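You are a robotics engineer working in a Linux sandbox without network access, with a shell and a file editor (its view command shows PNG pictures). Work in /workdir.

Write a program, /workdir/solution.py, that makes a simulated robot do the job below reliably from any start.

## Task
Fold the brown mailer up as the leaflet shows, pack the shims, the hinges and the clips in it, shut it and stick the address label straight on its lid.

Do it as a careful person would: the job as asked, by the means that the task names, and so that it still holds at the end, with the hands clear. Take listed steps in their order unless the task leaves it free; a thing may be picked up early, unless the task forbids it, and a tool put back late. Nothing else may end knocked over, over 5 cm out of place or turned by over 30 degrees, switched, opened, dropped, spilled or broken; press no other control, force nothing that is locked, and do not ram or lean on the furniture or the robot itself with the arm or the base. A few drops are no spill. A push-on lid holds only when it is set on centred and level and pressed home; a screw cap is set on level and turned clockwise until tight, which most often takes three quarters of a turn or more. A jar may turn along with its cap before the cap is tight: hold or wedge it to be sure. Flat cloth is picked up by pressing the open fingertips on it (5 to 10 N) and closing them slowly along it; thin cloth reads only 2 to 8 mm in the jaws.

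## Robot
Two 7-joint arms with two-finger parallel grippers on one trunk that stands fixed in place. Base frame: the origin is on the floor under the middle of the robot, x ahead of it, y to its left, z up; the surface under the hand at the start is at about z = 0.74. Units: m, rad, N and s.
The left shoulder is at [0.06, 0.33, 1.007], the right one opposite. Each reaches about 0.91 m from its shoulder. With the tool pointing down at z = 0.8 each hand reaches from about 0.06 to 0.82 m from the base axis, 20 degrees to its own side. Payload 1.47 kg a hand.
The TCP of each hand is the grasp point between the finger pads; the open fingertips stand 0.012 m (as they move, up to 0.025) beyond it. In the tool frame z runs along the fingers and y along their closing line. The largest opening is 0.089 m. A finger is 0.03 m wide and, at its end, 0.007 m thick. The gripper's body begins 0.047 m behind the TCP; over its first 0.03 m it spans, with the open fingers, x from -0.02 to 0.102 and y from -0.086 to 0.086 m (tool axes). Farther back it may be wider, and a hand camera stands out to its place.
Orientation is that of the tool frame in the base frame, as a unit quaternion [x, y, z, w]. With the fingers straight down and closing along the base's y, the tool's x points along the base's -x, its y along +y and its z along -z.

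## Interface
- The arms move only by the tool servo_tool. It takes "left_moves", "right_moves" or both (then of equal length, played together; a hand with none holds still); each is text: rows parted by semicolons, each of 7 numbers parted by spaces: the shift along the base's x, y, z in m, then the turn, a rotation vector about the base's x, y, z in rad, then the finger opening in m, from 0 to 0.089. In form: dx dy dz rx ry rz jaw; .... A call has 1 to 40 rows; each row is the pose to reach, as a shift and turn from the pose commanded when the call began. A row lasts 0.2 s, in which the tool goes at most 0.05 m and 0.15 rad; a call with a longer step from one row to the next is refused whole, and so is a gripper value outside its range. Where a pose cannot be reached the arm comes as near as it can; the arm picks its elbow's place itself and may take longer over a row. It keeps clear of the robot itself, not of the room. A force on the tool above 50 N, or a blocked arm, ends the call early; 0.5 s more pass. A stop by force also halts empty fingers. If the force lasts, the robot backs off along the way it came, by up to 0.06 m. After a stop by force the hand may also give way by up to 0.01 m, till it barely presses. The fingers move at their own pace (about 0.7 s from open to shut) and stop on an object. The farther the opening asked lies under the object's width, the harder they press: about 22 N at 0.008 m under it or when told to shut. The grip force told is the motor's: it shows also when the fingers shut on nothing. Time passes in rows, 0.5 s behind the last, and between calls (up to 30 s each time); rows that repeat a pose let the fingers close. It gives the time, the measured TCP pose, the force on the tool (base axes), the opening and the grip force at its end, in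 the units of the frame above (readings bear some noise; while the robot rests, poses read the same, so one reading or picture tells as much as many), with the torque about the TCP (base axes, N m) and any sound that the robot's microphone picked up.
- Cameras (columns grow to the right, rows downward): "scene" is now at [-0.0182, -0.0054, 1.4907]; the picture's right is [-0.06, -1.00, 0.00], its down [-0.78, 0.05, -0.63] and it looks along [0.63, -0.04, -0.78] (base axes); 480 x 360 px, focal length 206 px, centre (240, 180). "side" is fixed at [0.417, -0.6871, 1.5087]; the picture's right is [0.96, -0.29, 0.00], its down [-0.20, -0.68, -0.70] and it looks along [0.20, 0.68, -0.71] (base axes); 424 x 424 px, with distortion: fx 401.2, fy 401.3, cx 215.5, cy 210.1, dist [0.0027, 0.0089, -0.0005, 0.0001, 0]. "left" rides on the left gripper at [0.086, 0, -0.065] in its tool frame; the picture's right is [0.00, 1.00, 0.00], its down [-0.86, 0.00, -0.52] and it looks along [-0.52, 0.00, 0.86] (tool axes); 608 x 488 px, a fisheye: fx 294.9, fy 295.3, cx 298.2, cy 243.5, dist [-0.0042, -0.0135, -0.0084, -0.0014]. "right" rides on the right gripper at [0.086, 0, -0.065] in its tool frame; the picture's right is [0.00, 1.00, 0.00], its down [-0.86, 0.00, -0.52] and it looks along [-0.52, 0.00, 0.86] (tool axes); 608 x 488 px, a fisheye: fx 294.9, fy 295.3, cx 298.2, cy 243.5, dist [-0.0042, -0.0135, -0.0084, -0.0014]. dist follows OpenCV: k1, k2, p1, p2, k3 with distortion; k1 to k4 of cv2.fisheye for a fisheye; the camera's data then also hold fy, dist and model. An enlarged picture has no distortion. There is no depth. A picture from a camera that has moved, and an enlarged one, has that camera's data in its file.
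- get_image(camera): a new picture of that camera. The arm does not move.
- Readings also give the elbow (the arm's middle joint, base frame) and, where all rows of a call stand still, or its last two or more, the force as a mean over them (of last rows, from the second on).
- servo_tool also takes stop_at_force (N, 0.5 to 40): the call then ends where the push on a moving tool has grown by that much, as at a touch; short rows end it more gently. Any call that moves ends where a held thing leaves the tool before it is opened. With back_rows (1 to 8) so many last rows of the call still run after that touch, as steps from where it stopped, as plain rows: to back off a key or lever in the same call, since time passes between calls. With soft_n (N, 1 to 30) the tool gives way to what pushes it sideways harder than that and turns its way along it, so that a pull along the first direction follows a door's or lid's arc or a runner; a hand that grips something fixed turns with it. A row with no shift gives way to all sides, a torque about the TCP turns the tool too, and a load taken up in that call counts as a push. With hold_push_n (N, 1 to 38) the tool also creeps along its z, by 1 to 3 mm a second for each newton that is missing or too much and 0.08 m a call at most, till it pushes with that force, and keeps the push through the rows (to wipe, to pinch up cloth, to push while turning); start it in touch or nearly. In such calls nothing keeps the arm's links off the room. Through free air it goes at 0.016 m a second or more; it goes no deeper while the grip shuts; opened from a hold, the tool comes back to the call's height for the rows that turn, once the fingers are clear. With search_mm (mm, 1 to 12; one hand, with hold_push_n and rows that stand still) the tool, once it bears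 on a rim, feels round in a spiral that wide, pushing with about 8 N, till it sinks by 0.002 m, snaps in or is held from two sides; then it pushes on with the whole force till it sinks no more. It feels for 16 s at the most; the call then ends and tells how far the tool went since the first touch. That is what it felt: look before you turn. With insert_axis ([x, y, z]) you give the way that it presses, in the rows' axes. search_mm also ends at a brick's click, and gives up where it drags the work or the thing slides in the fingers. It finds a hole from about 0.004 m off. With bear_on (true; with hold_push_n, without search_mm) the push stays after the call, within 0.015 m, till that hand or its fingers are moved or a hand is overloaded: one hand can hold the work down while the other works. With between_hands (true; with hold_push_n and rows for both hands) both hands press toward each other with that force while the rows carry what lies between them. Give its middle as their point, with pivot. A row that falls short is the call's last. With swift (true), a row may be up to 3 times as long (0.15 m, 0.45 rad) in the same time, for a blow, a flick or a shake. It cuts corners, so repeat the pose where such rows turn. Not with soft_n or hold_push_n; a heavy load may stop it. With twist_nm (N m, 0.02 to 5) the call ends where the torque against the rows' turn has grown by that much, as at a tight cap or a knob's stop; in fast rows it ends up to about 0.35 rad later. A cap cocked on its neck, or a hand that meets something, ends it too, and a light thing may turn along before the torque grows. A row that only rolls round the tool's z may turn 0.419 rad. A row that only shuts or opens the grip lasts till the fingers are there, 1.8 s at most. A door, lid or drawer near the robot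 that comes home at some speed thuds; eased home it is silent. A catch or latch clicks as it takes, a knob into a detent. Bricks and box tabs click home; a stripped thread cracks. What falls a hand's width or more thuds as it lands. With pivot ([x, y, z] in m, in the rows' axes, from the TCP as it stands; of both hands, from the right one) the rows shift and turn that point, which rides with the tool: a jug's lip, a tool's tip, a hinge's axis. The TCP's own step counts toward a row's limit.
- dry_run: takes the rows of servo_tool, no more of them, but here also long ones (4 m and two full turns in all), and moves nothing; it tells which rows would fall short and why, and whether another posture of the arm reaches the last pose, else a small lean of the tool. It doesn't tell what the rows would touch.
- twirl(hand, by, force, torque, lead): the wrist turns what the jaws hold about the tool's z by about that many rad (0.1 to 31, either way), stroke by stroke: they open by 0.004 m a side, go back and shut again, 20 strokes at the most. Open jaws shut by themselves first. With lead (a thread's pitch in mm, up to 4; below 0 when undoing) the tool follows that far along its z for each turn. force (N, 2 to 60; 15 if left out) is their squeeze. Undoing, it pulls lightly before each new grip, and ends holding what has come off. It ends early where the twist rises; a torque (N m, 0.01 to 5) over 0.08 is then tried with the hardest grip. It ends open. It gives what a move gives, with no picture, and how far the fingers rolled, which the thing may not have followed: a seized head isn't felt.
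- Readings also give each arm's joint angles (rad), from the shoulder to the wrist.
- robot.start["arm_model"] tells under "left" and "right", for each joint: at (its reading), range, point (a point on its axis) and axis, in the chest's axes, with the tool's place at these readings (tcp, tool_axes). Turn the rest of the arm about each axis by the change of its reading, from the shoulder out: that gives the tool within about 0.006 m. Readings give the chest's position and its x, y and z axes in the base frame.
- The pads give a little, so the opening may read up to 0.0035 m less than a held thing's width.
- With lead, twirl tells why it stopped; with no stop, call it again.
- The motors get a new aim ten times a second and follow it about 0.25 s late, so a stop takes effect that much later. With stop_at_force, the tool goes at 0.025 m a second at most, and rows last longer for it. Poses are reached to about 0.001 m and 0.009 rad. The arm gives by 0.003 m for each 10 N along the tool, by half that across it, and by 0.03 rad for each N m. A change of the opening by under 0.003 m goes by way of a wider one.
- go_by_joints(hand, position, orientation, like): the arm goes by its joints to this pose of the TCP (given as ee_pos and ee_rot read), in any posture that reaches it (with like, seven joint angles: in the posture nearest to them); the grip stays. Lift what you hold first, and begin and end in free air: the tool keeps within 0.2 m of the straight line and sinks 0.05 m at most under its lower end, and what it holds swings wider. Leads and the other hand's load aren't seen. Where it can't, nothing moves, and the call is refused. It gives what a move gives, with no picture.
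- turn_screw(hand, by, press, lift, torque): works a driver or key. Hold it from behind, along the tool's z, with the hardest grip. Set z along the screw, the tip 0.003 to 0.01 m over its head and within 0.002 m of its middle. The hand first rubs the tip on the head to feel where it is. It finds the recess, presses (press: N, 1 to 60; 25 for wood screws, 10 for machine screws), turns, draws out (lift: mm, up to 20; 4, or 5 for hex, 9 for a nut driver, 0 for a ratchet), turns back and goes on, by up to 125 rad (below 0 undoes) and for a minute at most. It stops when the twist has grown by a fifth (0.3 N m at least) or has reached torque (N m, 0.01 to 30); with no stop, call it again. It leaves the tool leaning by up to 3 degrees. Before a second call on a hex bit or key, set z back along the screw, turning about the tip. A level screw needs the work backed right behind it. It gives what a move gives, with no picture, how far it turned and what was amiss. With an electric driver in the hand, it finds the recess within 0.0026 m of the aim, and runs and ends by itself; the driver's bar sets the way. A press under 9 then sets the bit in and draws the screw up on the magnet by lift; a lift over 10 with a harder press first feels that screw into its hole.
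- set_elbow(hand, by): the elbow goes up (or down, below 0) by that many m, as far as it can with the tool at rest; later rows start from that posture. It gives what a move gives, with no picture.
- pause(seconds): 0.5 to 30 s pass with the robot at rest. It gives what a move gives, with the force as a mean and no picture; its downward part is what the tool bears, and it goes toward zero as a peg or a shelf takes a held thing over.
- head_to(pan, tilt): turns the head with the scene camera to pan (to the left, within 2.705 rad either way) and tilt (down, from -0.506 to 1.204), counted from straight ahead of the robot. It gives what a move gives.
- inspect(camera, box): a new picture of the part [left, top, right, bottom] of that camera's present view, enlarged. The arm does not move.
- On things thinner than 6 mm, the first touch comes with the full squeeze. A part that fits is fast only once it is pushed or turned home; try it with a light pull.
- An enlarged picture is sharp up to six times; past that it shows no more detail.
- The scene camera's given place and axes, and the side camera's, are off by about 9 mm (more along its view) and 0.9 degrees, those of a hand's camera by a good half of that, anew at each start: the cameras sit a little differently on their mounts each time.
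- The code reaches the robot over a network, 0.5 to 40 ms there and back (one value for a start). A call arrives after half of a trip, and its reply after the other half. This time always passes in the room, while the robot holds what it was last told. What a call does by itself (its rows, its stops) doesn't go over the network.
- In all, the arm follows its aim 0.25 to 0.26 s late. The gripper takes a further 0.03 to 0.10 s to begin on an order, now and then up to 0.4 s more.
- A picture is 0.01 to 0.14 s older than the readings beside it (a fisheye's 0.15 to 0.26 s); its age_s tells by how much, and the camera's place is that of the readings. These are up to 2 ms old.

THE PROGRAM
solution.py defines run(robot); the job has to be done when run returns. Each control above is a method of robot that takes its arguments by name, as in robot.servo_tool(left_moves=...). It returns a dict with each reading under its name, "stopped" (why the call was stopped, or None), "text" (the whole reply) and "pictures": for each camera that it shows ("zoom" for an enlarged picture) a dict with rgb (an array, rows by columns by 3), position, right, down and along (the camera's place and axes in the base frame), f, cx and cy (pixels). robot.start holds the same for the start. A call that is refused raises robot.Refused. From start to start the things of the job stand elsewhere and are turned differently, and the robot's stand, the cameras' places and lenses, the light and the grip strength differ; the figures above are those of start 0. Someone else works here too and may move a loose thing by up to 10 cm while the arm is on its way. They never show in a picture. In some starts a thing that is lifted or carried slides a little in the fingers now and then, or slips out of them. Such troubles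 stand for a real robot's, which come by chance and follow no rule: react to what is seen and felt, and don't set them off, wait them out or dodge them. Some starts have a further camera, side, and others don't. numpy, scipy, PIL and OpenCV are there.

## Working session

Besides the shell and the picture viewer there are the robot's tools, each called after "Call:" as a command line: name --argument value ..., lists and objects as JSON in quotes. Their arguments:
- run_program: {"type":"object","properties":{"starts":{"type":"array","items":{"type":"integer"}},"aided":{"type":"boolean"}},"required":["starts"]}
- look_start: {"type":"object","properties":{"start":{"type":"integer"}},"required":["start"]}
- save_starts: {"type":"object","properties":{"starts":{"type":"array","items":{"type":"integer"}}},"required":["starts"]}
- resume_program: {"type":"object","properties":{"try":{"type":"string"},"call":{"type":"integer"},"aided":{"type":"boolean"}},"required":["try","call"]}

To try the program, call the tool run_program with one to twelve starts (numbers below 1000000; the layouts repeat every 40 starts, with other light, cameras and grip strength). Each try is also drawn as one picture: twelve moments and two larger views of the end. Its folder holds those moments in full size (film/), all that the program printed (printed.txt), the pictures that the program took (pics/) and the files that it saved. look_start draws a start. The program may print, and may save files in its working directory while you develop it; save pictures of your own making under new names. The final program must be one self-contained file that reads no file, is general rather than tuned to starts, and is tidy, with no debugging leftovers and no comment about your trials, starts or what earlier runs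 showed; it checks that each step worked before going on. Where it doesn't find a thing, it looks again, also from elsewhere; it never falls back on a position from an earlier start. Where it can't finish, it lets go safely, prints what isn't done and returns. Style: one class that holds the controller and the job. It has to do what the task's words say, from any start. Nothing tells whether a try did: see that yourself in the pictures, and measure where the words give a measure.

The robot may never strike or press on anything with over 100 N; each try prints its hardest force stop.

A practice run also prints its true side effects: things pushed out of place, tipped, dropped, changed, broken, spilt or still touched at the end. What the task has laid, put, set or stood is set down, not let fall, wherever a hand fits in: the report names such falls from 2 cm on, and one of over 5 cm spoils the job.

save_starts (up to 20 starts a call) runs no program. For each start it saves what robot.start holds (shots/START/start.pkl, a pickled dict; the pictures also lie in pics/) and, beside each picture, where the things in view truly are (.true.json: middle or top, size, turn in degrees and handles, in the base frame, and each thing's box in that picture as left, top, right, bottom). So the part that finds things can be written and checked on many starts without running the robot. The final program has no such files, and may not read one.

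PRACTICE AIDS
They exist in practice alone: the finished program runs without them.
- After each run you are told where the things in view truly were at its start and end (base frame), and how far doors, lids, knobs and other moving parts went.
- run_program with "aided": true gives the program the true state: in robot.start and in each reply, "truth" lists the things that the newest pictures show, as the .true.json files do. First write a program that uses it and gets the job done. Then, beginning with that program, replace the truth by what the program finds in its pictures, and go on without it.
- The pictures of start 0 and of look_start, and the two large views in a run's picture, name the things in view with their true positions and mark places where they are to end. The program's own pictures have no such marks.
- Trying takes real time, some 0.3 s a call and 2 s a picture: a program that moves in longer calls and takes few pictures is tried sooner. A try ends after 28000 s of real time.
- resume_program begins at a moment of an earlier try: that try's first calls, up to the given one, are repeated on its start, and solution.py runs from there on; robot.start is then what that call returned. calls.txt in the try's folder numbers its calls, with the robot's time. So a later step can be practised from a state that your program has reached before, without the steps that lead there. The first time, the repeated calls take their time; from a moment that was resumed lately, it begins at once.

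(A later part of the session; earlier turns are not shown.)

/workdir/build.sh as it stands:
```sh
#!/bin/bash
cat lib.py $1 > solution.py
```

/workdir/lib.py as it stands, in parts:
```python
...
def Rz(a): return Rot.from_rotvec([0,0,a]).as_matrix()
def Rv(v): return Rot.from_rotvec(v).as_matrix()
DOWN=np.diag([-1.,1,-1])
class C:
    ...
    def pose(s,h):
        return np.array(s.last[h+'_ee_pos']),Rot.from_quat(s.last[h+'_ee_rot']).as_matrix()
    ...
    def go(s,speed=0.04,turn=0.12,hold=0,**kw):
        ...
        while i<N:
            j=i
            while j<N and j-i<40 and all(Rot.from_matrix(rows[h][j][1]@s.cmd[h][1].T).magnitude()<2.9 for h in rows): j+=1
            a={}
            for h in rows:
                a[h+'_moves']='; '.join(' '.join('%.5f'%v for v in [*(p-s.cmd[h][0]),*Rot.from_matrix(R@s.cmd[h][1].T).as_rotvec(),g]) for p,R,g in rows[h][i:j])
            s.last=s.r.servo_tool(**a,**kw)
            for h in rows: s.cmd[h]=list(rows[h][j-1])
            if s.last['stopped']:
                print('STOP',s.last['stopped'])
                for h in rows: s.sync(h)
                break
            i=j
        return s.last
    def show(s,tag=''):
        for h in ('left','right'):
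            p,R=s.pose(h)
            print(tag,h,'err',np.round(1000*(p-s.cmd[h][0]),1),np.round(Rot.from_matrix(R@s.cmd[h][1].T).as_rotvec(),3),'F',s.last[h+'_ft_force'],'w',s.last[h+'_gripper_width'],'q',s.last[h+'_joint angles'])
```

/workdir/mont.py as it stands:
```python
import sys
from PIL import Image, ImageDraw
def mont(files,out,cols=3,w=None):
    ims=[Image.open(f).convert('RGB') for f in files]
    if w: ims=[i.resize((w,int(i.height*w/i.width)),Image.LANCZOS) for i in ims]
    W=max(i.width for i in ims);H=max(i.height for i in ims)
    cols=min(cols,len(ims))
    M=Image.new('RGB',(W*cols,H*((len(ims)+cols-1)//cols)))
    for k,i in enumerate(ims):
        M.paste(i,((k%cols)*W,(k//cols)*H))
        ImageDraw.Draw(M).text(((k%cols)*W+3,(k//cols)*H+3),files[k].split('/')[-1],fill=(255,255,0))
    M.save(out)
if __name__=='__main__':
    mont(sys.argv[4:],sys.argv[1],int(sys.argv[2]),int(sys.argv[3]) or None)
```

View /workdir/tmp/m.png

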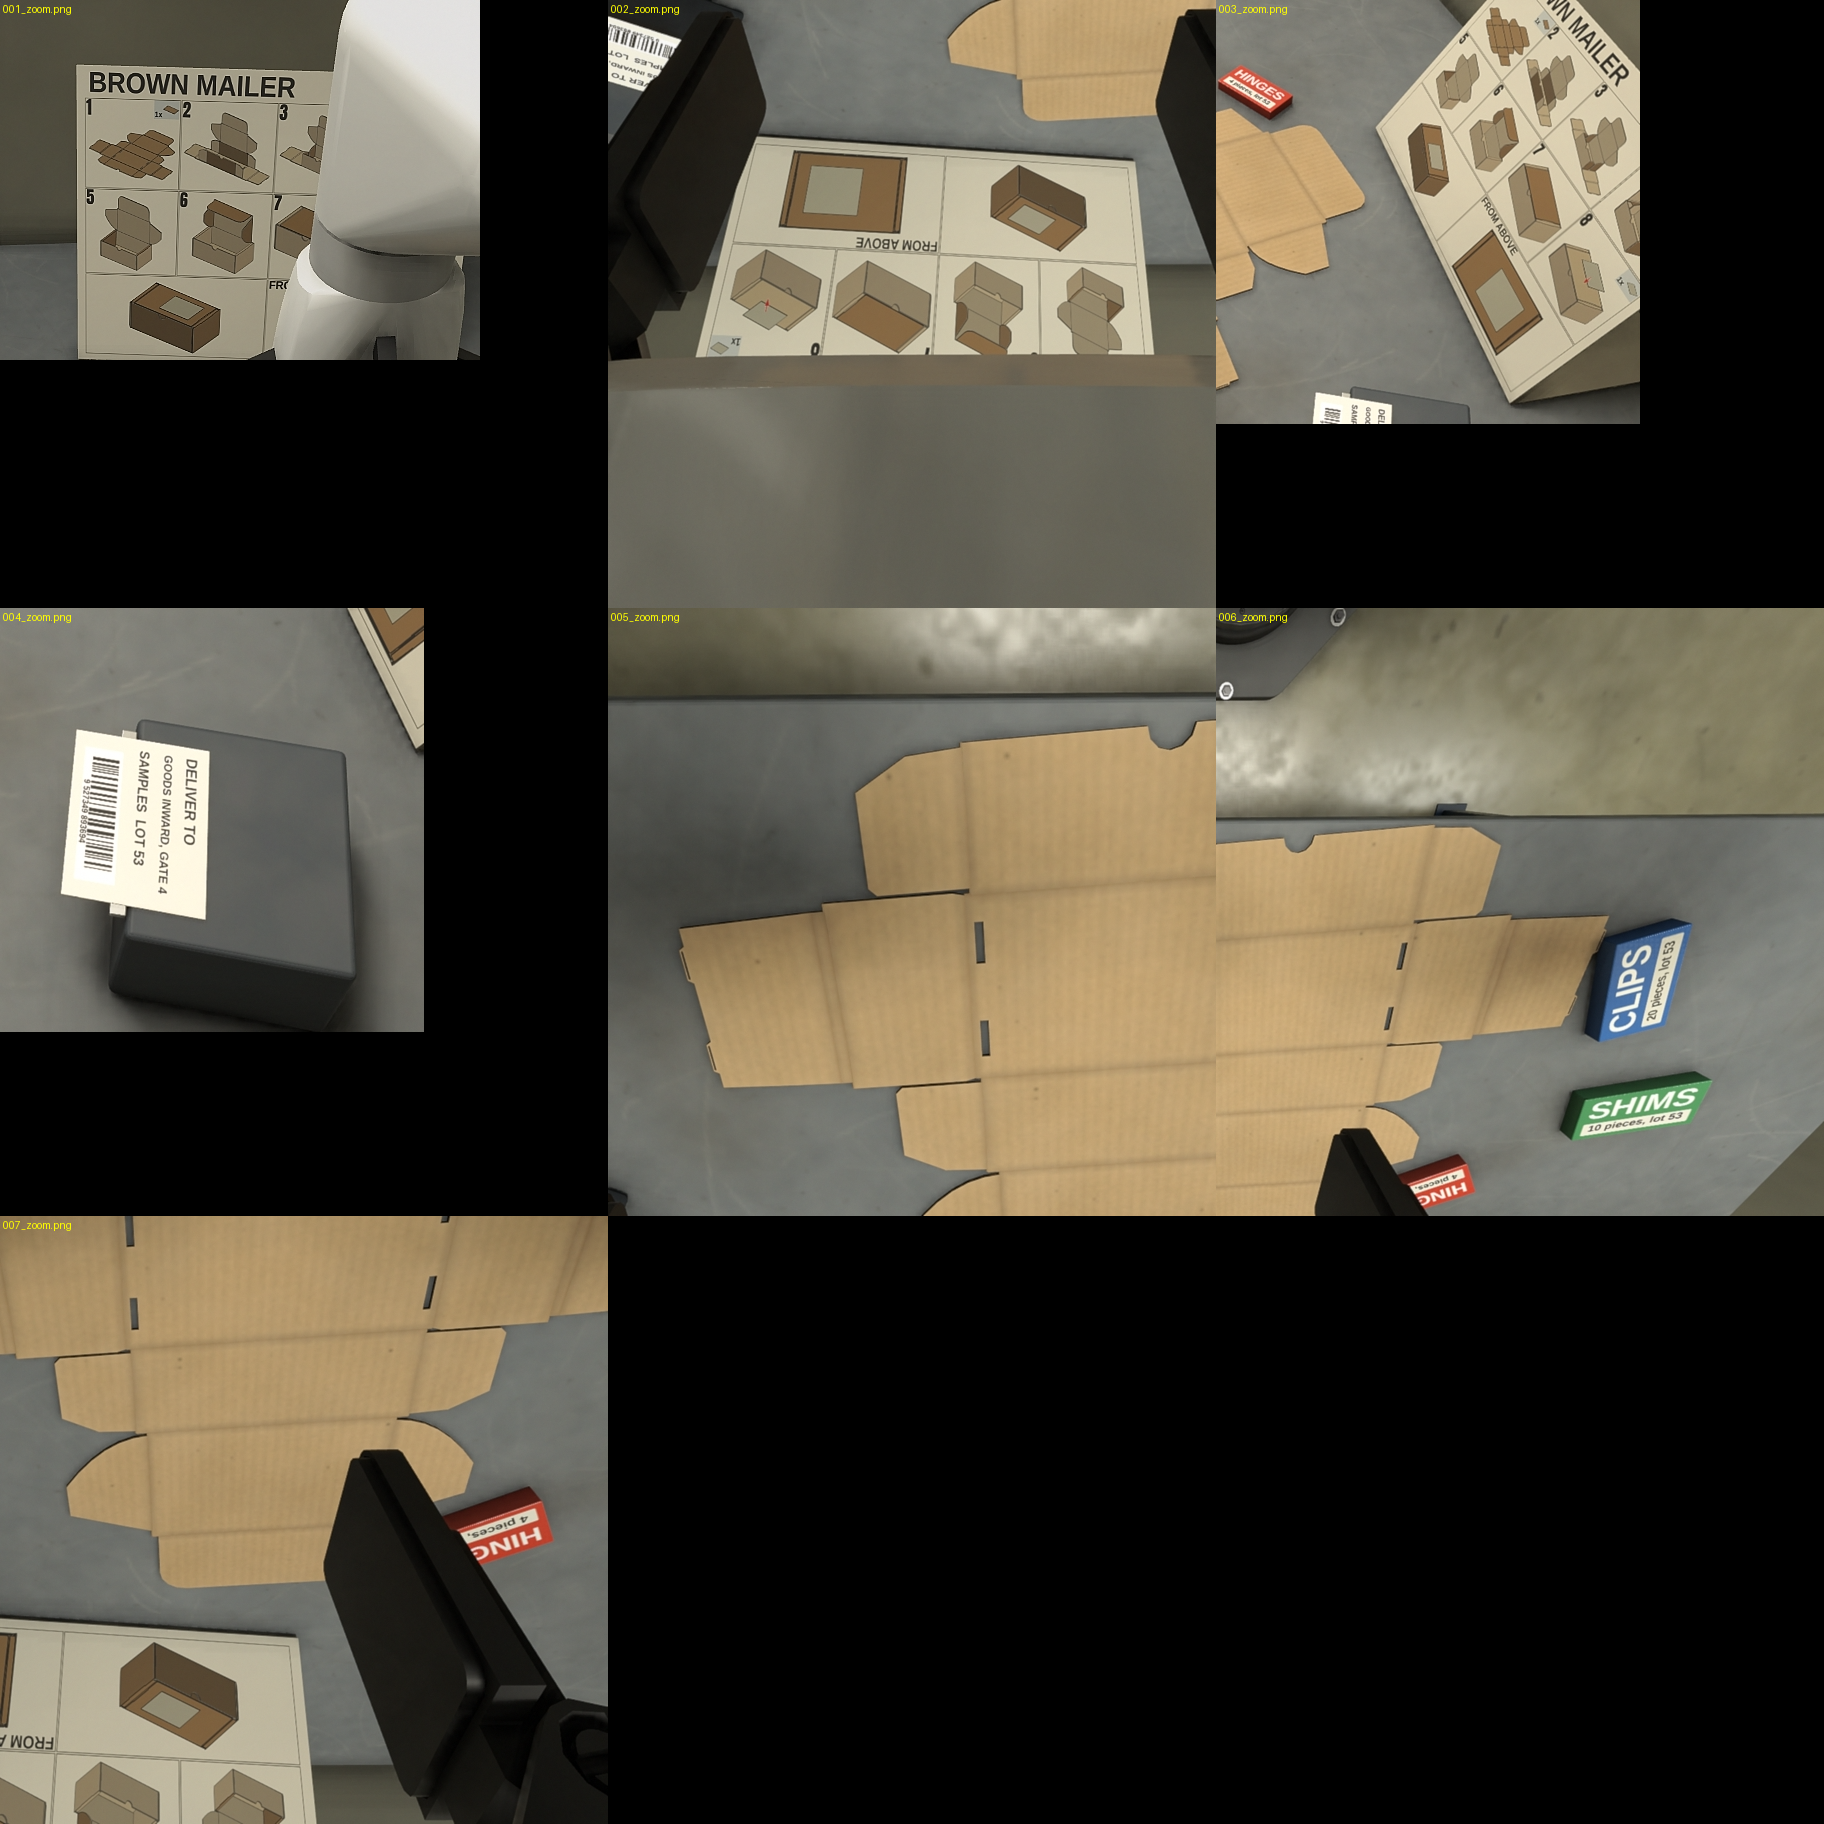

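```bash
cd /workdir; rm tmp/m.png; python3 mont.py tmp/m.png 3 0 runs/004_start0/pics/00[3-7]_zoom.png runs/004_start0/pics/010_zoom.png
```

```text
(no output)
```

View /workdir/tmp/m.png

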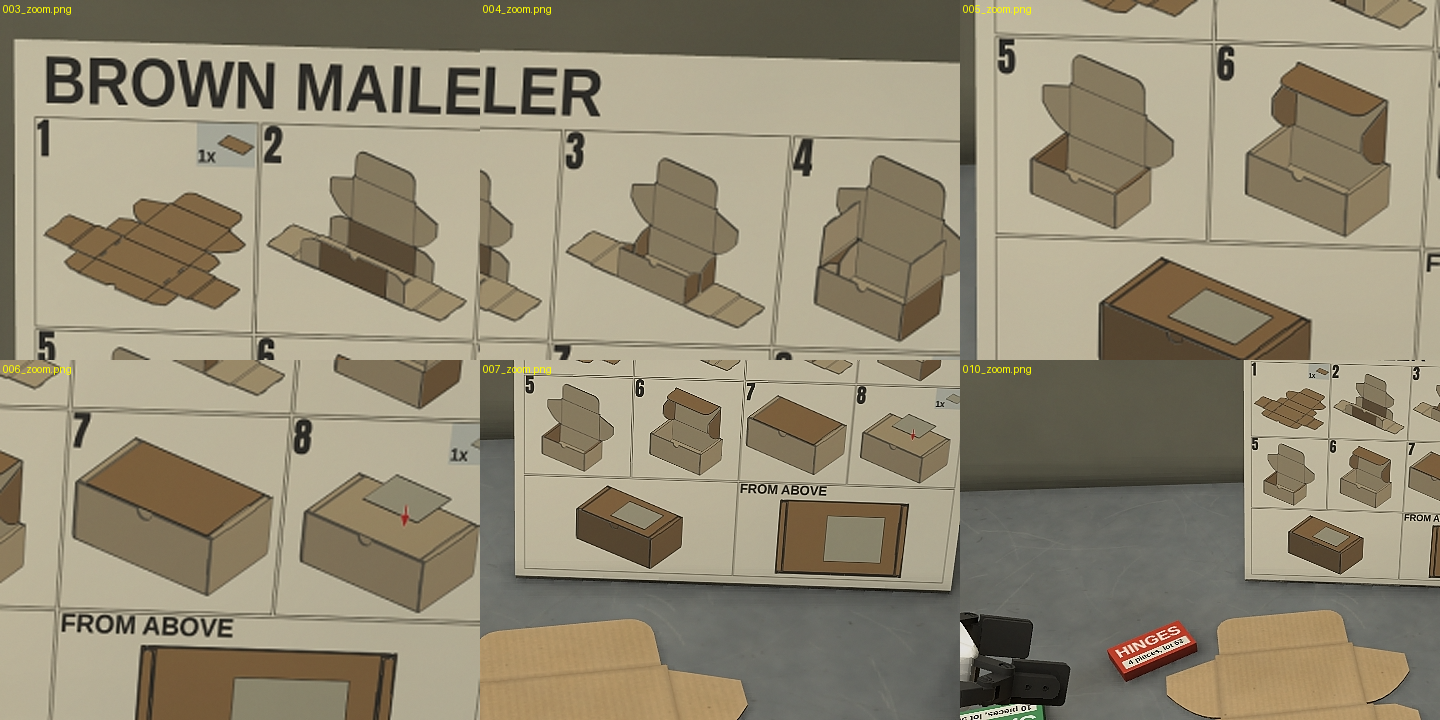

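```bash
cd /workdir; cat > /tmp/a.py <<'E'
import json,glob,numpy as np,collections
A=collections.defaultdict(list)
for s in range(40):
    T={}
    for f in sorted(glob.glob(f'shots/{s}/pics/*.true.json')):
        for t in json.load(open(f))['things']:
            T[t['name']]=t
    m=T['brown mailer']; c=np.array(m['centre'][:2]); a=np.radians(m['yaw'])
    # refine yaw
    for n,sg in (('brown mailer right inner wall',1),('brown mailer left inner wall',-1)):
        if n in T:
            d=sg*(np.array(T[n]['centre'][:2])-c); a=np.arctan2(d[1],d[0])
    R=np.array([[np.cos(a),np.sin(a)],[-np.sin(a),np.cos(a)]])
    for n,t in T.items():
        if 'moves' in t:
            for k in ('centre','pivot'):
                A[n[13:],k].append(R@(np.array(t[k][:2])-c)*1000)
            if 'handles' in t: A[n[13:],'handle'].append(R@(np.array(t['handles'][0][:2])-c)*1000)
            A[n[13:],'so'].append(t['shut_open'])
for k in sorted(A): print(k,len(A[k]),np.round(np.mean(A[k],0),1),np.round(np.std(A[k],0),1))
E
python3 /tmp/a.py
cat > e1.py <<'E'
def run(robot):
    c=C(robot)
    R=Rv([0,np.arctan2(.516,.856),0])@DOWN
    cam=np.array([0.57,-0.03,1.12])
    c.go(right=(cam-R@[0.086,0,-0.065],R,0.089),left=([0.45,0.40,1.0],Rz(0.5)@DOWN,0.089)); c.show()
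    robot.get_image(camera='right')
    for b in ([110,80,310,280],[290,80,490,280],[190,200,410,420]):
        robot.inspect(camera='right',box=b)
    # left hand shown to the scene camera
    c.go(right=([0.45,-0.45,1.05],DOWN,0.089),left=([0.42,0.05,1.0],Rz(np.pi)@DOWN,0.089)); c.show()
    R=Rv([0,-0.65,0])@Rz(np.pi)@DOWN
    for j in (0.089,0.055,0.0):
        c.go(left=([0.42,0.0,0.92],R,j),hold=4); c.show()
        robot.inspect(camera='scene',box=[190,110,300,220])
    robot.inspect(camera='side',box=[30,100,180,250])
E
./build.sh e1.py
```

```text
('back wall', 'centre') 26 [-0.  91.9] [0.5 0.4]
('back wall', 'pivot') 26 [ 0.2 55.7] [0.4 0.4]
('back wall', 'so') 26 [90.  0.] [0. 0.]
('front wall', 'centre') 33 [ -0.1 -91.1] [0.4 0.3]
('front wall', 'pivot') 33 [  0.1 -55.4] [0.4 0.4]
('front wall', 'so') 33 [90.  0.] [0. 0.]
('left back ear', 'centre') 18 [-119.5   90.2] [0.4 0.4]
('left back ear', 'handle') 18 [-138.3   86.4] [0.5 0.4]
('left back ear', 'pivot') 18 [-94.7  92.3] [0.4 0.3]
('left back ear', 'so') 18 [90.  0.] [0. 0.]
('left front ear', 'centre') 29 [-119.6  -90.1] [0.5 0.3]
('left front ear', 'handle') 29 [-138.4  -86.1] [0.5 0.3]
('left front ear', 'pivot') 29 [-94.9 -92.2] [0.5 0.3]
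('left front ear', 'so') 29 [90.  0.] [0. 0.]
('left inner wall', 'centre') 31 [-212.5    0. ] [0.4 0. ]
('left inner wall', 'handle') 31 [-240.3   -0. ] [0.4 0.4]
('left inner wall', 'pivot') 31 [-177.2    0. ] [0.4 0.3]
('left inner wall', 'so') 31 [90.  0.] [0. 0.]
('left lid wing', 'centre') 9 [-113.3  180.9] [0.5 0.4]
('left lid wing', 'handle') 9 [-141.6  191.4] [0.6 0.5]
('left lid wing', 'pivot') 9 [-86.6 179.9] [0.8 0.4]
('left lid wing', 'so') 9 [90.  0.] [0. 0.]
('left outer wall', 'centre') 26 [-1.347e+02  1.000e-01] [0.3 0.4]
('left outer wall', 'pivot') 26 [-98.3   0.1] [0.5 0.3]
('left outer wall', 'so') 26 [90.  0.] [0. 0.]
('left wall top', 'centre') 31 [-1.739e+02  1.000e-01] [0.4 0.4]
('left wall top', 'pivot') 31 [-1.702e+02  1.000e-01] [0.4 0.4]
('left wall top', 'so') 31 [90.  0.] [0. 0.]
('lid', 'centre') 10 [1.000e-01 1.816e+02] [0.7 0.3]
('lid', 'pivot') 10 [1.000e-01 1.277e+02] [0.7 0.4]
('lid', 'so') 10 [90.  0.] [0. 0.]
('right back ear', 'centre') 26 [119.9  90.2] [0.5 0.5]
('right back ear', 'handle') 26 [138.5  86.4] [0.4 0.4]
('right back ear', 'pivot') 26 [94.9 92.3] [0.5 0.4]
('right back ear', 'so') 26 [90.  0.] [0. 0.]
('right front ear', 'centre') 36 [119.7 -89.9] [0.4 0.5]
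('right front ear', 'handle') 36 [138.4 -86.2] [0.5 0.5]
('right front ear', 'pivot') 36 [ 94.9 -92.2] [0.4 0.5]
('right front ear', 'so') 36 [90.  0.] [0. 0.]
('right inner wall', 'centre') 29 [2.125e+02 1.000e-01] [0.4 0.6]
('right inner wall', 'handle') 29 [2.405e+02 1.000e-01] [0.4 0.6]
('right inner wall', 'pivot') 29 [177.1   0.2] [0.4 0.5]
('right inner wall', 'so') 29 [90.  0.] [0. 0.]
('right lid wing', 'centre') 11 [114.  180.9] [0.5 0.5]
('right lid wing', 'handle') 11 [142.3 191.1] [0.7 0.4]
('right lid wing', 'pivot') 11 [ 87.3 179.8] [0.6 0.3]
('right lid wing', 'so') 11 [90.  0.] [0. 0.]
('right outer wall', 'centre') 37 [1.344e+02 1.000e-01] [0.4 0.6]
('right outer wall', 'pivot') 37 [98.3  0. ] [0.4 0.5]
('right outer wall', 'so') 37 [90.  0.] [0. 0.]
('right wall top', 'centre') 36 [1.739e+02 1.000e-01] [0.5 0.7]
('right wall top', 'pivot') 36 [170.2   0. ] [0.4 0.6]
('right wall top', 'so') 36 [90.  0.] [0. 0.]
('tuck flap', 'centre') 4 [  1.2 267.9] [0.8 0.3]
('tuck flap', 'handle') 4 [  1.  292.6] [1.1 0.2]
('tuck flap', 'pivot') 4 [  1.2 235.2] [0.8 0.3]
('tuck flap', 'so') 4 [90.  0.] [0. 0.]
```

Call:
run_program --starts '[0]'

```text
start 0: the program ran to its end; ended at 13 s after 13 calls; force stops 0; side effects: none; picture: runs/005_start0/film.png
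truly, at the start (base frame, m): brown mailer middle [0.518, -0.03, 0.741], turned -86.0 degrees; shims middle [0.638, 0.327, 0.748], turned 102.0 degrees; brown mailer inside top [0.522, -0.029, 0.743], turned -86.0 degrees; hinges middle [0.754, 0.154, 0.748], turned -61.0 degrees; clips middle [0.505, 0.257, 0.748], turned -161.0 degrees; address label middle [0.646, -0.402, 0.815], turned -117.0 degrees; brown mailer left inner wall middle [0.501, 0.182, 0.741], turned to 0.0 degrees (shut 90.0, open 0.0); brown mailer left wall top middle [0.504, 0.144, 0.741], turned to 0.0 degrees (shut 90.0, open 0.0); brown mailer left outer wall middle [0.507, 0.104, 0.741], turned to -0.0 degrees (shut 90.0, open 0.0); brown mailer left front ear middle [0.419, 0.083, 0.741], turned to -0.0 degrees (shut 90.0, open 0.0); brown mailer right front ear middle [0.437, -0.156, 0.741], turned to -0.0 degrees (shut 90.0, open 0.0); brown mailer left back ear middle [0.598, 0.096, 0.741], turned to 0.0 degrees (shut 90.0, open 0.0); brown mailer right outer wall middle [0.528, -0.164, 0.741], turned to -0.0 degrees (shut 90.0, open 0.0); brown mailer right wall top middle [0.531, -0.203, 0.741], turned to 0.0 degrees (shut 90.0, open 0.0); brown mailer front wall middle [0.427, -0.037, 0.741], turned to 0.0 degrees (shut 90.0, open 0.0); brown mailer right inner wall middle [0.534, -0.242, 0.741], turned to 0.0 degrees (shut 90.0, open 0.0)
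truly, at the end (base frame, m): brown mailer middle [0.518, -0.03, 0.741], turned -86.0 degrees; shims middle [0.638, 0.327, 0.748], turned 102.0 degrees; brown mailer inside top [0.522, -0.029, 0.743], turned -86.0 degrees; hinges middle [0.754, 0.154, 0.748], turned -61.0 degrees; clips middle [0.505, 0.257, 0.748], turned -161.0 degrees; address label middle [0.646, -0.402, 0.815], turned -117.0 degrees; brown mailer front wall middle [0.427, -0.037, 0.741], turned to 0.0 degrees (shut 90.0, open 0.0); brown mailer left front ear middle [0.419, 0.083, 0.741], turned to -0.0 degrees (shut 90.0, open 0.0); brown mailer right front ear middle [0.437, -0.156, 0.741], turned to -0.0 degrees (shut 90.0, open 0.0); brown mailer left outer wall middle [0.507, 0.104, 0.741], turned to -0.0 degrees (shut 90.0, open 0.0); brown mailer right outer wall middle [0.528, -0.164, 0.741], turned to -0.0 degrees (shut 90.0, open 0.0); brown mailer back wall middle [0.609, -0.023, 0.741], turned to -0.0 degrees (shut 90.0, open 0.0); brown mailer left wall top middle [0.504, 0.144, 0.741], turned to 0.0 degrees (shut 90.0, open 0.0); brown mailer right wall top middle [0.531, -0.203, 0.741], turned to 0.0 degrees (shut 90.0, open 0.0); brown mailer left back ear middle [0.598, 0.096, 0.741], turned to 0.0 degrees (shut 90.0, open 0.0); brown mailer right back ear middle [0.617, -0.142, 0.741], turned to 0.0 degrees (shut 90.0, open 0.0)
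truly, parts that move: brown mailer left inner wall turns from 90 (shut) to 0 (open) degrees: 0 at the start, 0 to 0 on the way, 0 at the end; brown mailer left wall top turns from 90 (shut) to 0 (open) degrees: 0 at the start, 0 to 0 on the way, 0 at the end; brown mailer left outer wall turns from 90 (shut) to 0 (open) degrees: -0 at the start, -0 to -0 on the way, -0 at the end; brown mailer left front ear turns from 90 (shut) to 0 (open) degrees: -0 at the start, -0 to -0 on the way, -0 at the end; brown mailer right front ear turns from 90 (shut) to 0 (open) degrees: -0 at the start, -0 to -0 on the way, -0 at the end; brown mailer left back ear turns from 90 (shut) to 0 (open) degrees: 0 at the start, 0 to 0 on the way, 0 at the end; brown mailer right outer wall turns from 90 (shut) to 0 (open) degrees: -0 at the start, -0 to -0 on the way, -0 at the end; brown mailer right wall top turns from 90 (shut) to 0 (open) degrees: 0 at the start, 0 to 0 on the way, 0 at the end
 left err [  0.1 -34.9  -5. ] [-0.004 -0.001 -0.085] F [0.2, 0.3, -1.2] w 0.0888 q [0.382, -0.309, -0.426, 2.246, -0.133, 1.18, -2.702]
 right err [-44.3 -30.7   0.6] [-0.002 -0.142  0.001] F [0.0, 0.2, 0.1] w 0.0887 q [0.599, 0.969, -0.74, 0.49, 0.728, 2.169, -2.826]
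 left err [ -0.1 -34.2  -4.7] [ 0.002 -0.002 -0.082] F [-0.5, 0.0, 0.1] w 0.0888 q [0.436, 0.01, 0.284, 1.948, -0.005, 1.183, 0.641]
 right err [-45.1 -30.2   0.4] [ 0.004 -0.136  0.002] F [0.1, -0.4, -0.8] w 0.0887 q [0.892, -0.934, -0.892, 2.211, -0.702, 1.485, -2.927]
 left err [  0.2 -35.   -4.4] [ 0.046  0.004 -0.069] F [-0.4, -0.3, 0.1] w 0.0888 q [0.511, 0.033, 0.414, 2.302, -0.991, 0.625, 1.614]
 right err [-44.6 -30.6   0.6] [ 0.002 -0.134  0.   ] F [-0.9, 0.0, -0.6] w 0.0887 q [0.892, -0.929, -0.892, 2.21, -0.702, 1.485, -2.927]
 left err [  0.2 -35.1  -4.4] [ 0.046  0.004 -0.069] F [0.7, 0.8, 0.4] w 0.0546 q [0.511, 0.033, 0.414, 2.302, -0.991, 0.625, 1.614]
 right err [-44.6 -30.5   0.6] [ 0.002 -0.134  0.   ] F [-0.1, -0.3, -1.1] w 0.0887 q [0.892, -0.929, -0.892, 2.21, -0.702, 1.485, -2.925]
 left err [  0.2 -35.   -4.4] [ 0.046  0.004 -0.069] F [-0.3, -0.7, -0.2] w 0.0002 q [0.511, 0.033, 0.414, 2.302, -0.991, 0.625, 1.614]
 right err [-44.6 -30.5   0.6] [ 0.002 -0.134  0.   ] F [-0.1, -0.2, -0.2] w 0.0887 q [0.892, -0.929, -0.892, 2.21, -0.702, 1.485, -2.925]
```

```bash
cd /workdir; ls runs/005_start0/pics/*.png | tr '\n' ' '; cat > vis.py <<'E'
import numpy as np, cv2, json
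from PIL import Image
def load(f):
    d=json.load(open(f[:-4]+'.json')); d['rgb']=np.array(Image.open(f).convert('RGB')); return d
def proj(d,P):
    R=np.array([d['right'],d['down'],d['along']]); q=(P-np.array(d['position']))@R.T
    x,y=q[...,0]/q[...,2],q[...,1]/q[...,2]
    m=d.get('model')
    if m=='fisheye':
        r=np.hypot(q[...,0],q[...,1])+1e-12; t=np.arctan2(r,q[...,2]); k=d['dist']
        td=t*(1+k[0]*t**2+k[1]*t**4+k[2]*t**6+k[3]*t**8); x=q[...,0]/r*td; y=q[...,1]/r*td
    elif m=='radial':
        k1,k2,p1,p2,k3=d['dist']; r2=x*x+y*y; g=1+k1*r2+k2*r2**2+k3*r2**3
        x,y=x*g+2*p1*x*y+p2*(r2+2*x*x),y*g+p1*(r2+2*y*y)+2*p2*x*y
    return np.stack([d['f']*x+d['cx'],d.get('fy',d['f'])*y+d['cy']],-1)
def rect(d,c,yaw,ur,vr,s,z=0.743):
    u,v=np.meshgrid(np.arange(ur[0],ur[1],1/s),np.arange(vr[1],vr[0],-1/s))
    P=np.stack([c[0]+(u*np.cos(yaw)-v*np.sin(yaw))/1000,c[1]+(u*np.sin(yaw)+v*np.cos(yaw))/1000,0*u+z],-1)
    m=proj(d,P).astype(np.float32)-0.5
    return cv2.remap(d['rgb'],m[...,0],m[...,1],cv2.INTER_CUBIC)
E
cat > /tmp/a.py <<'E'
import sys; sys.path.insert(0,'/workdir')
from vis import *
out=None
for n in ('003','004','005'):
    d=load(f'runs/005_start0/pics/{n}_zoom.png')
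    im=rect(d,[0.518,-0.030],np.radians(-85.6),(-270,270),(-140,320),2.5)
    out=im if out is None else np.where(out.sum(2,keepdims=True)>30,out,im)
out=out.copy()
for u in range(-250,251,50):
    x=int((u+270)*2.5); out[::4,x]=(0,0,255); cv2.putText(out,str(u),(x,12),0,0.4,(255,255,0))
for v in range(-100,301,50):
    y=int((320-v)*2.5); out[y,::4]=(0,0,255); cv2.putText(out,str(v),(0,y),0,0.4,(255,255,0))
Image.fromarray(out).save('tmp/r.png')
E
python3 /tmp/a.py; python3 mont.py tmp/m.png 4 400 $(ls runs/005_start0/pics/*zoom.png | tail -4)
```

```text
runs/005_start0/pics/000_left.png runs/005_start0/pics/000_right.png runs/005_start0/pics/000_scene.png runs/005_start0/pics/000_side.png runs/005_start0/pics/002_right.png runs/005_start0/pics/003_zoom.png runs/005_start0/pics/004_zoom.png runs/005_start0/pics/005_zoom.png runs/005_start0/pics/009_zoom.png runs/005_start0/pics/011_zoom.png runs/005_start0/pics/014_zoom.png runs/005_start0/pics/015_zoom.png 
```

View /workdir/tmp/r.png

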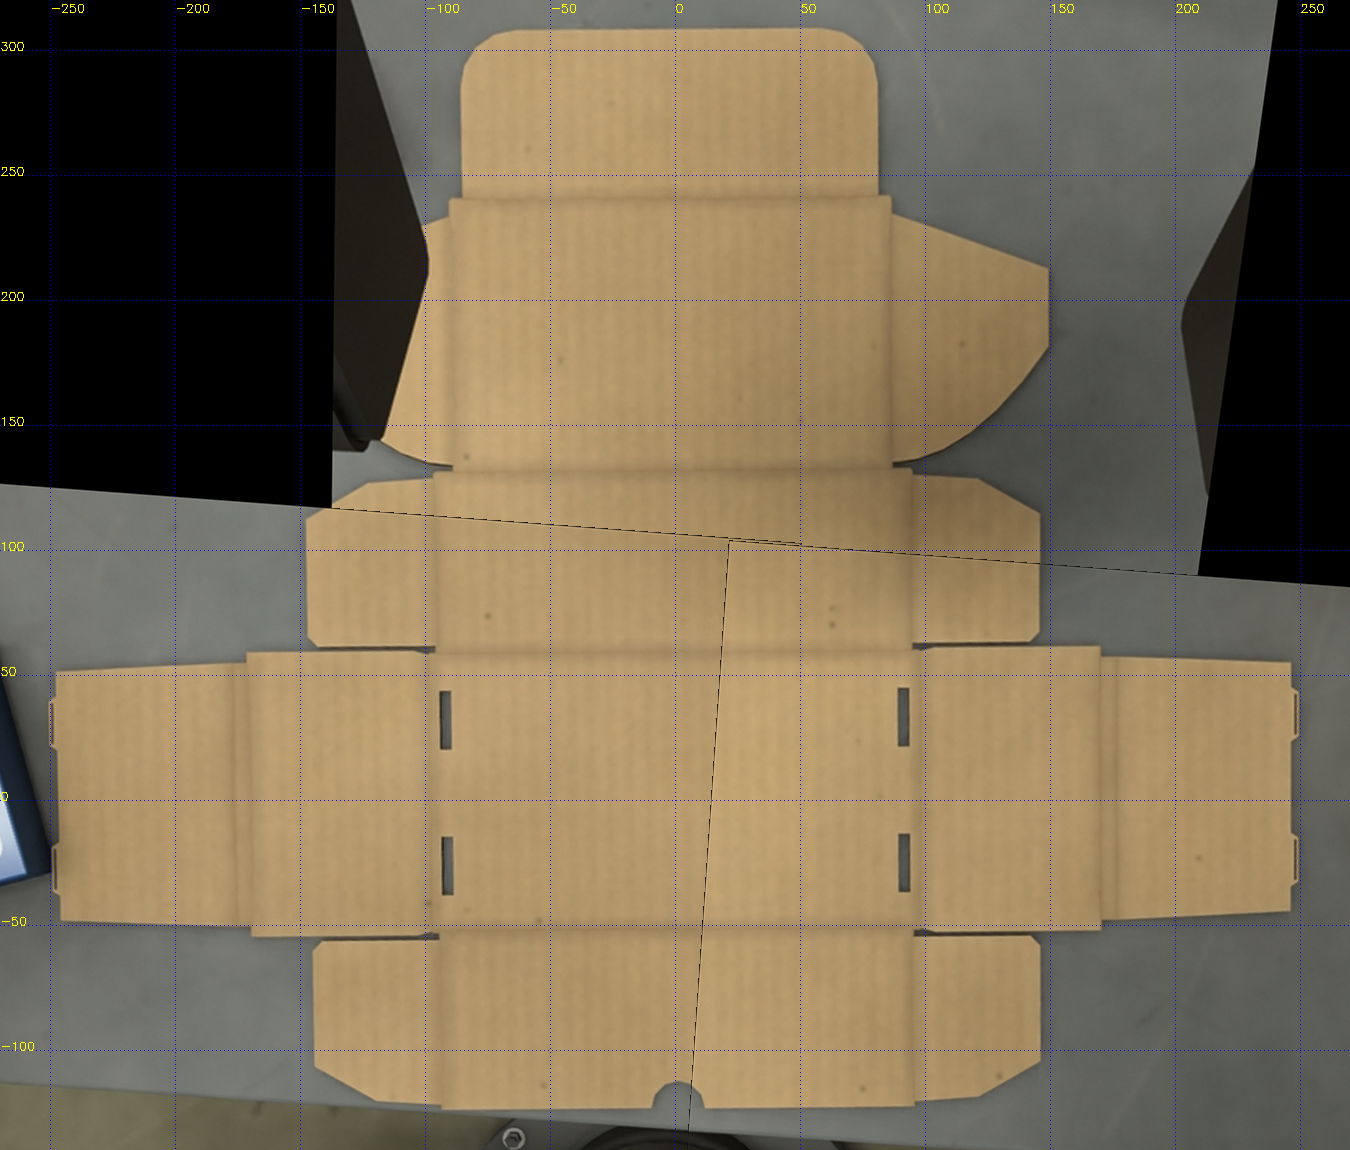

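View /workdir/tmp/m.png

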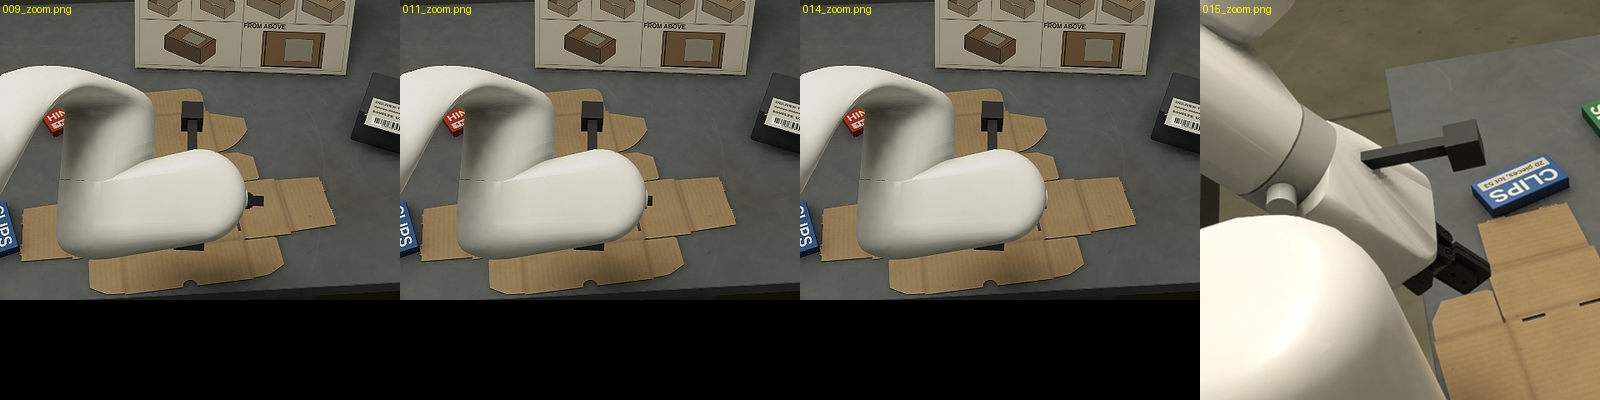

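```bash
cd /workdir; python3 - <<'E'
s=open('lib.py').read()
s=s.replace("""            if s.last['stopped']:
                print('STOP',s.last['stopped'])
""","""            short=[l for l in s.last['text'].split('\\n') if 'out of reach' in l or 'short' in l]
            if s.last['stopped'] or short:
                print('STOP',s.last['stopped'],short)
""")
s+='''
    def frame(s,c,yaw,z=0.74):
        s.M=Rz(yaw); s.c=np.array([c[0],c[1],z])
    def P(s,u,v,z): return s.c+s.M@np.array([u,v,z])/1000
    def O(s,psi,tu=0,tv=0):
        """psi 0: camera toward -v. tu, tv: the tip leans toward +u, +v (deg)."""
        return s.M@Rv(np.radians([tv,-tu,0]))@Rz(np.radians(psi+90))@DOWN
    def loc(s,h,off=(0,0,0)):
        p,R=s.pose(h); return np.round(1000*s.M.T@(p+R@np.array(off)/1000-s.c),1)
    def F(s,h): return np.round(s.M.T@np.array(s.last[h+'_ft_force']),1)
    def angles(s,cam='scene'):
        r=s.r.get_image(camera=cam)
        print('  t=%.1f'%r.get('clock',s.last['clock']),{t['name'].replace('brown mailer ',''):t.get('now',(t.get('centre'),t.get('yaw'),t.get('tilt'))) for t in r.get('truth',[]) if 'mailer' in t['name'] and t.get('now',1)!=0 and 'inside' not in t['name']})
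    def zoom(s,cam,pt,size):
        d=s.r.start['pictures'][cam]
        q=np.array([d['right'],d['down'],d['along']])@(pt-np.array(d['position']))
        x,y=d['f']*q[0]/q[2]+d['cx'],d['f']*q[1]/q[2]+d['cy']; w=d['f']*size/2/q[2]
        return s.r.inspect(camera=cam,box=[int(x-w),int(y-w),int(x+w),int(y+w)])
'''
open('lib.py','w').write(s)
E
cat > e1.py <<'E'
def run(robot):
    c=C(robot); c.frame([0.518,-0.030],np.radians(-85.6)); P,O=c.P,c.O
    c.go(left=[(P(-200,0,230),O(135),0),(P(-200,0,230),O(270),0),(P(-75,0,100),O(270,tu=20),0)],
         right=[(P(150,-60,230),O(-135),.089),(P(150,-60,230),O(-270),.089),(P(150,-90,100),O(-270),.089)]); c.show()
    c.go(left=(P(-75,0,40),None,None))
    c.go(left=(P(-75,0,20),None,None),stop_at_force=8); print(c.loc('left'),c.F('left')); print(c.last['text'])
    c.go(right=(P(50,-88,30),O(-270,tv=-4),None)); c.show()
    c.go(right=(P(50,-88,5),None,None),stop_at_force=3); print(c.loc('right'),c.F('right'))
    c.zoom('side',P(50,-88,30),0.25)
    robot.get_image(camera='right')
    robot.pause(seconds=1)
    print(robot.pause(seconds=1)['text'])
E
./build.sh e1.py
```

```text
(no output)
```

Call:
run_program --starts '[0]' --aided true

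```text
start 0: the program ran to its end; ended at 18 s after 10 calls; force stops 0; side effects: parcel is still touched; picture: runs/006_start0/film.png
truly, at the start (base frame, m): brown mailer middle [0.518, -0.03, 0.741], turned -86.0 degrees; shims middle [0.638, 0.327, 0.748], turned 102.0 degrees; brown mailer inside top [0.522, -0.029, 0.743], turned -86.0 degrees; hinges middle [0.754, 0.154, 0.748], turned -61.0 degrees; clips middle [0.505, 0.257, 0.748], turned -161.0 degrees; address label middle [0.646, -0.402, 0.815], turned -117.0 degrees; brown mailer left inner wall middle [0.501, 0.182, 0.741], turned to 0.0 degrees (shut 90.0, open 0.0); brown mailer left wall top middle [0.504, 0.144, 0.741], turned to 0.0 degrees (shut 90.0, open 0.0); brown mailer left outer wall middle [0.507, 0.104, 0.741], turned to -0.0 degrees (shut 90.0, open 0.0); brown mailer left front ear middle [0.419, 0.083, 0.741], turned to -0.0 degrees (shut 90.0, open 0.0); brown mailer right front ear middle [0.437, -0.156, 0.741], turned to -0.0 degrees (shut 90.0, open 0.0); brown mailer left back ear middle [0.598, 0.096, 0.741], turned to 0.0 degrees (shut 90.0, open 0.0); brown mailer right outer wall middle [0.528, -0.164, 0.741], turned to -0.0 degrees (shut 90.0, open 0.0); brown mailer right wall top middle [0.531, -0.203, 0.741], turned to 0.0 degrees (shut 90.0, open 0.0); brown mailer front wall middle [0.427, -0.037, 0.741], turned to 0.0 degrees (shut 90.0, open 0.0); brown mailer right inner wall middle [0.534, -0.242, 0.741], turned to 0.0 degrees (shut 90.0, open 0.0)
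truly, at the end (base frame, m): brown mailer middle [0.519, -0.03, 0.742], turned -86.0 degrees; shims middle [0.638, 0.327, 0.748], turned 102.0 degrees; brown mailer inside top [0.523, -0.03, 0.743], turned -86.0 degrees; hinges middle [0.754, 0.154, 0.748], turned -61.0 degrees; clips middle [0.505, 0.257, 0.748], turned -161.0 degrees; address label middle [0.646, -0.402, 0.815], turned -117.0 degrees; brown mailer front wall middle [0.428, -0.037, 0.742], turned to 0.0 degrees (shut 90.0, open 0.0); brown mailer left outer wall middle [0.509, 0.104, 0.742], turned to 0.0 degrees (shut 90.0, open 0.0); brown mailer right front ear middle [0.438, -0.157, 0.742], turned to 0.0 degrees (shut 90.0, open 0.0); brown mailer left front ear middle [0.42, 0.082, 0.742], turned to 0.0 degrees (shut 90.0, open 0.0); brown mailer left wall top middle [0.506, 0.143, 0.742], turned to -0.0 degrees (shut 90.0, open 0.0); brown mailer left back ear middle [0.6, 0.096, 0.742], turned to 0.0 degrees (shut 90.0, open 0.0); brown mailer back wall middle [0.611, -0.023, 0.741], turned to -0.0 degrees (shut 90.0, open 0.0); brown mailer right outer wall middle [0.529, -0.164, 0.742], turned to 0.0 degrees (shut 90.0, open 0.0); brown mailer left inner wall middle [0.503, 0.182, 0.742], turned to -0.0 degrees (shut 90.0, open 0.0); brown mailer right wall top middle [0.532, -0.204, 0.742], turned to -0.0 degrees (shut 90.0, open 0.0)
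truly, parts that move: brown mailer left inner wall turns from 90 (shut) to 0 (open) degrees: 0 at the start, 0 to 0 on the way, -0 at the end; brown mailer left wall top turns from 90 (shut) to 0 (open) degrees: 0 at the start, 0 to 0 on the way, -0 at the end; brown mailer left outer wall turns from 90 (shut) to 0 (open) degrees: -0 at the start, -0 to -0 on the way, 0 at the end; brown mailer left front ear turns from 90 (shut) to 0 (open) degrees: -0 at the start, -0 to -0 on the way, 0 at the end; brown mailer right front ear turns from 90 (shut) to 0 (open) degrees: -0 at the start, -0 to -0 on the way, 0 at the end; brown mailer left back ear turns from 90 (shut) to 0 (open) degrees: 0 at the start, 0 to 0 on the way, 0 at the end; brown mailer right outer wall turns from 90 (shut) to 0 (open) degrees: -0 at the start, -0 to -0 on the way, 0 at the end; brown mailer right wall top turns from 90 (shut) to 0 (open) degrees: 0 at the start, 0 to 0 on the way, -0 at the end
95, 1.855]
STOP stopped in row 1 (left hand): the force on the tool changed by as much as was asked; the commanded pose now lies on the row's line, as far along as the tool got []
[-74.6   0.1  30.7] [-0.8 -0.3  1. ]
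clock: 12.6
left_ee_pos: [0.5124, 0.0444, 0.7707]
left_ee_rot: [0.669, 0.723, -0.118, 0.127]
left_ft_force: [-0.4, 0.8, 1.0]
left_moment: [0.01, -0.01, 0.03]
left_gripper_width: 0.0
left_gripper_force: 16.5
left_joint angles: [0.485, 0.445, 0.028, 2.124, 0.656, 0.463, 1.581]
left_elbow: [0.2143, 0.2486, 1.2481]
right_ee_pos: [0.4392, -0.187, 0.8404]
right_ee_rot: [0.735, -0.678, 0.001, -0.001]
right_ft_force: [-1.1, 0.3, 0.8]
right_moment: [0.02, -0.03, 0.0]
right_gripper_width: 0.0887
right_gripper_force: 0.0
right_joint angles: [0.813, -0.009, -0.452, 2.454, -0.007, 0.695, 1.855]
right_elbow: [0.1095, -0.3156, 1.3001]
left joints allow a turn about the tool's z of: [5.76, -1.571]
chest position: [0.0001, -0.0, 1.0069]
chest axes: [[1.0, 0.0, 0.0001], [0.0, 1.0, 0.0], [-0.0001, 0.0, 1.0]]
head pan, tilt: [-0.065, 0.892]
stopped in row 1 (left hand): the force on the tool changed by as much as was asked; the commanded pose now lies on the row's line, as far along as the tool got
 left err [-1.2 -0.3  0.3] [0. 0. 0.] F [-0.2, 0.0, -0.1] w 0.0 q [0.483, 0.443, 0.03, 2.128, 0.658, 0.459, 1.578]
 right err [ 0.1 -0.2  0.2] [-0.     0.001  0.002] F [0.5, -0.1, 0.0] w 0.0887 q [0.874, 0.323, -0.304, 2.271, 0.218, 0.637, 1.894]
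STOP stopped in row 1 (right hand): the force on the tool changed by as much as was asked; the commanded pose now lies on the row's line, as far along as the tool got []
[ 49.7 -88.1  18.2] [-0.2 -1.   2.3]
clock: 18.4
left_ee_pos: [0.5113, 0.0442, 0.771]
left_ee_rot: [0.669, 0.723, -0.118, 0.127]
left_ft_force: [0.1, -0.1, 0.9]
left_mean force: [-0.07, -0.05, 0.13]
left_moment: [-0.03, 0.0, 0.01]
left_gripper_width: 0.0
left_gripper_force: 16.1
left_joint angles: [0.483, 0.443, 0.03, 2.128, 0.658, 0.461, 1.58]
left_elbow: [0.2099, 0.2474, 1.2483]
right_ee_pos: [0.4328, -0.0874, 0.7584]
right_ee_rot: [0.733, -0.679, -0.023, 0.023]
right_ft_force: [-0.2, 0.7, 1.2]
right_mean force: [-0.02, -0.07, 0.54]
right_moment: [0.01, 0.0, -0.01]
right_gripper_width: 0.0887
right_gripper_force: 0.0
right_joint angles: [0.867, 0.347, -0.291, 2.283, 0.237, 0.595, 1.881]
right_elbow: [0.1656, -0.2297, 1.2659]
chest position: [0.0001, -0.0, 1.0069]
chest axes: [[1.0, 0.0, 0.0], [0.0, 1.0, 0.0], [0.0, 0.0, 1.0]]
head pan, tilt: [-0.065, 0.892]
```

```bash
cd /workdir; cat >> lib.py <<'E'
    def W(s,uvz,R,jaw,off=(0,0,0)):
        """pose that puts the fingertip point (tool offset from the middle of the tips, mm) at uvz"""
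        return (s.P(*uvz)-R@(np.array(off)/1000+[0,0,tipz(jaw)]),R,jaw)
    def tip(s,h,off=(0,0,0)):
        return s.loc(h,np.array(off)+[0,0,1000*tipz(s.last[h+'_gripper_width'])])
    def d(s,h,du,dv,dz):
        return (s.cmd[h][0]+s.M@np.array([du,dv,dz])/1000,None,None)
    def MF(s,h):
        r=s.r.pause(seconds=0.6); return np.round(s.M.T@np.array(r[h+'_mean force']),2)
def tipz(w): return np.sqrt(0.055**2-(w/2-0.009)**2)-0.03
E
sed -i "s/print('STOP',s.last\['stopped'\],short)/print('STOP',(s.last['stopped'] or '')[:60],short)/" lib.py
cat > e1.py <<'E'
def run(robot):
    c=C(robot); c.frame([0.519,-0.030],np.radians(-85.6)); P,O,W=c.P,c.O,c.W
    c.go(left=[(P(-200,0,230),O(135),0),(P(-200,0,230),O(270),0),(P(-120,0,100),O(270,tu=20),0)],
         right=[(P(150,-60,230),O(-135),.089),(P(150,-60,230),O(-270),.089),(P(150,-90,100),O(-270),.089)])
    c.go(left=[(P(-75,0,40),None,None)]); c.go(left=(P(-75,0,28),None,None),speed=0.003); print(c.tip('left'),c.MF('left'))
    R=O(-270,tv=5); J=0.089
    sg=-np.sign((c.M.T@R)[1,1]); off=(0,sg*44.5,0)
    c.go(right=W((60,-133,10),R,J,off))
    c.go(right=W((60,-133,1.0),R,J,off),speed=0.003); print(c.tip('right',off),c.MF('right'))
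    c.go(right=W((60,-125.5,1.0),R,J,off),speed=0.002); print(c.tip('right',off),c.MF('right'))
    c.angles()
    def arc(a0,a1,r,st=3):
        return [W((60,-55.4-r*np.cos(np.radians(a)),1+r*np.sin(np.radians(a))),R,J,off) for a in np.linspace(a0,a1,int(abs(a1-a0)/st)+1)]
    c.go(right=arc(0,10,70)); print(c.tip('right',off),c.MF('right')); c.angles()
    c.go(right=arc(10,30,68)); print(c.tip('right',off),c.MF('right')); c.angles()
    c.zoom('side',P(50,-88,30),0.25)
    c.go(right=arc(30,60,62)); print(c.tip('right',off),c.MF('right')); c.angles()
    c.go(right=arc(60,20,62)); print(c.tip('right',off),c.MF('right')); c.angles()
    c.zoom('side',P(50,-88,30),0.25)
    c.go(right=arc(20,85,60)); print(c.tip('right',off),c.MF('right')); c.angles()
    c.go(right=arc(85,30,60)); print(c.tip('right',off),c.MF('right')); c.angles()
    robot.pause(seconds=10); c.angles()
    c.zoom('side',P(50,-88,30),0.25)
E
./build.sh e1.py
```

```text
(no output)
```

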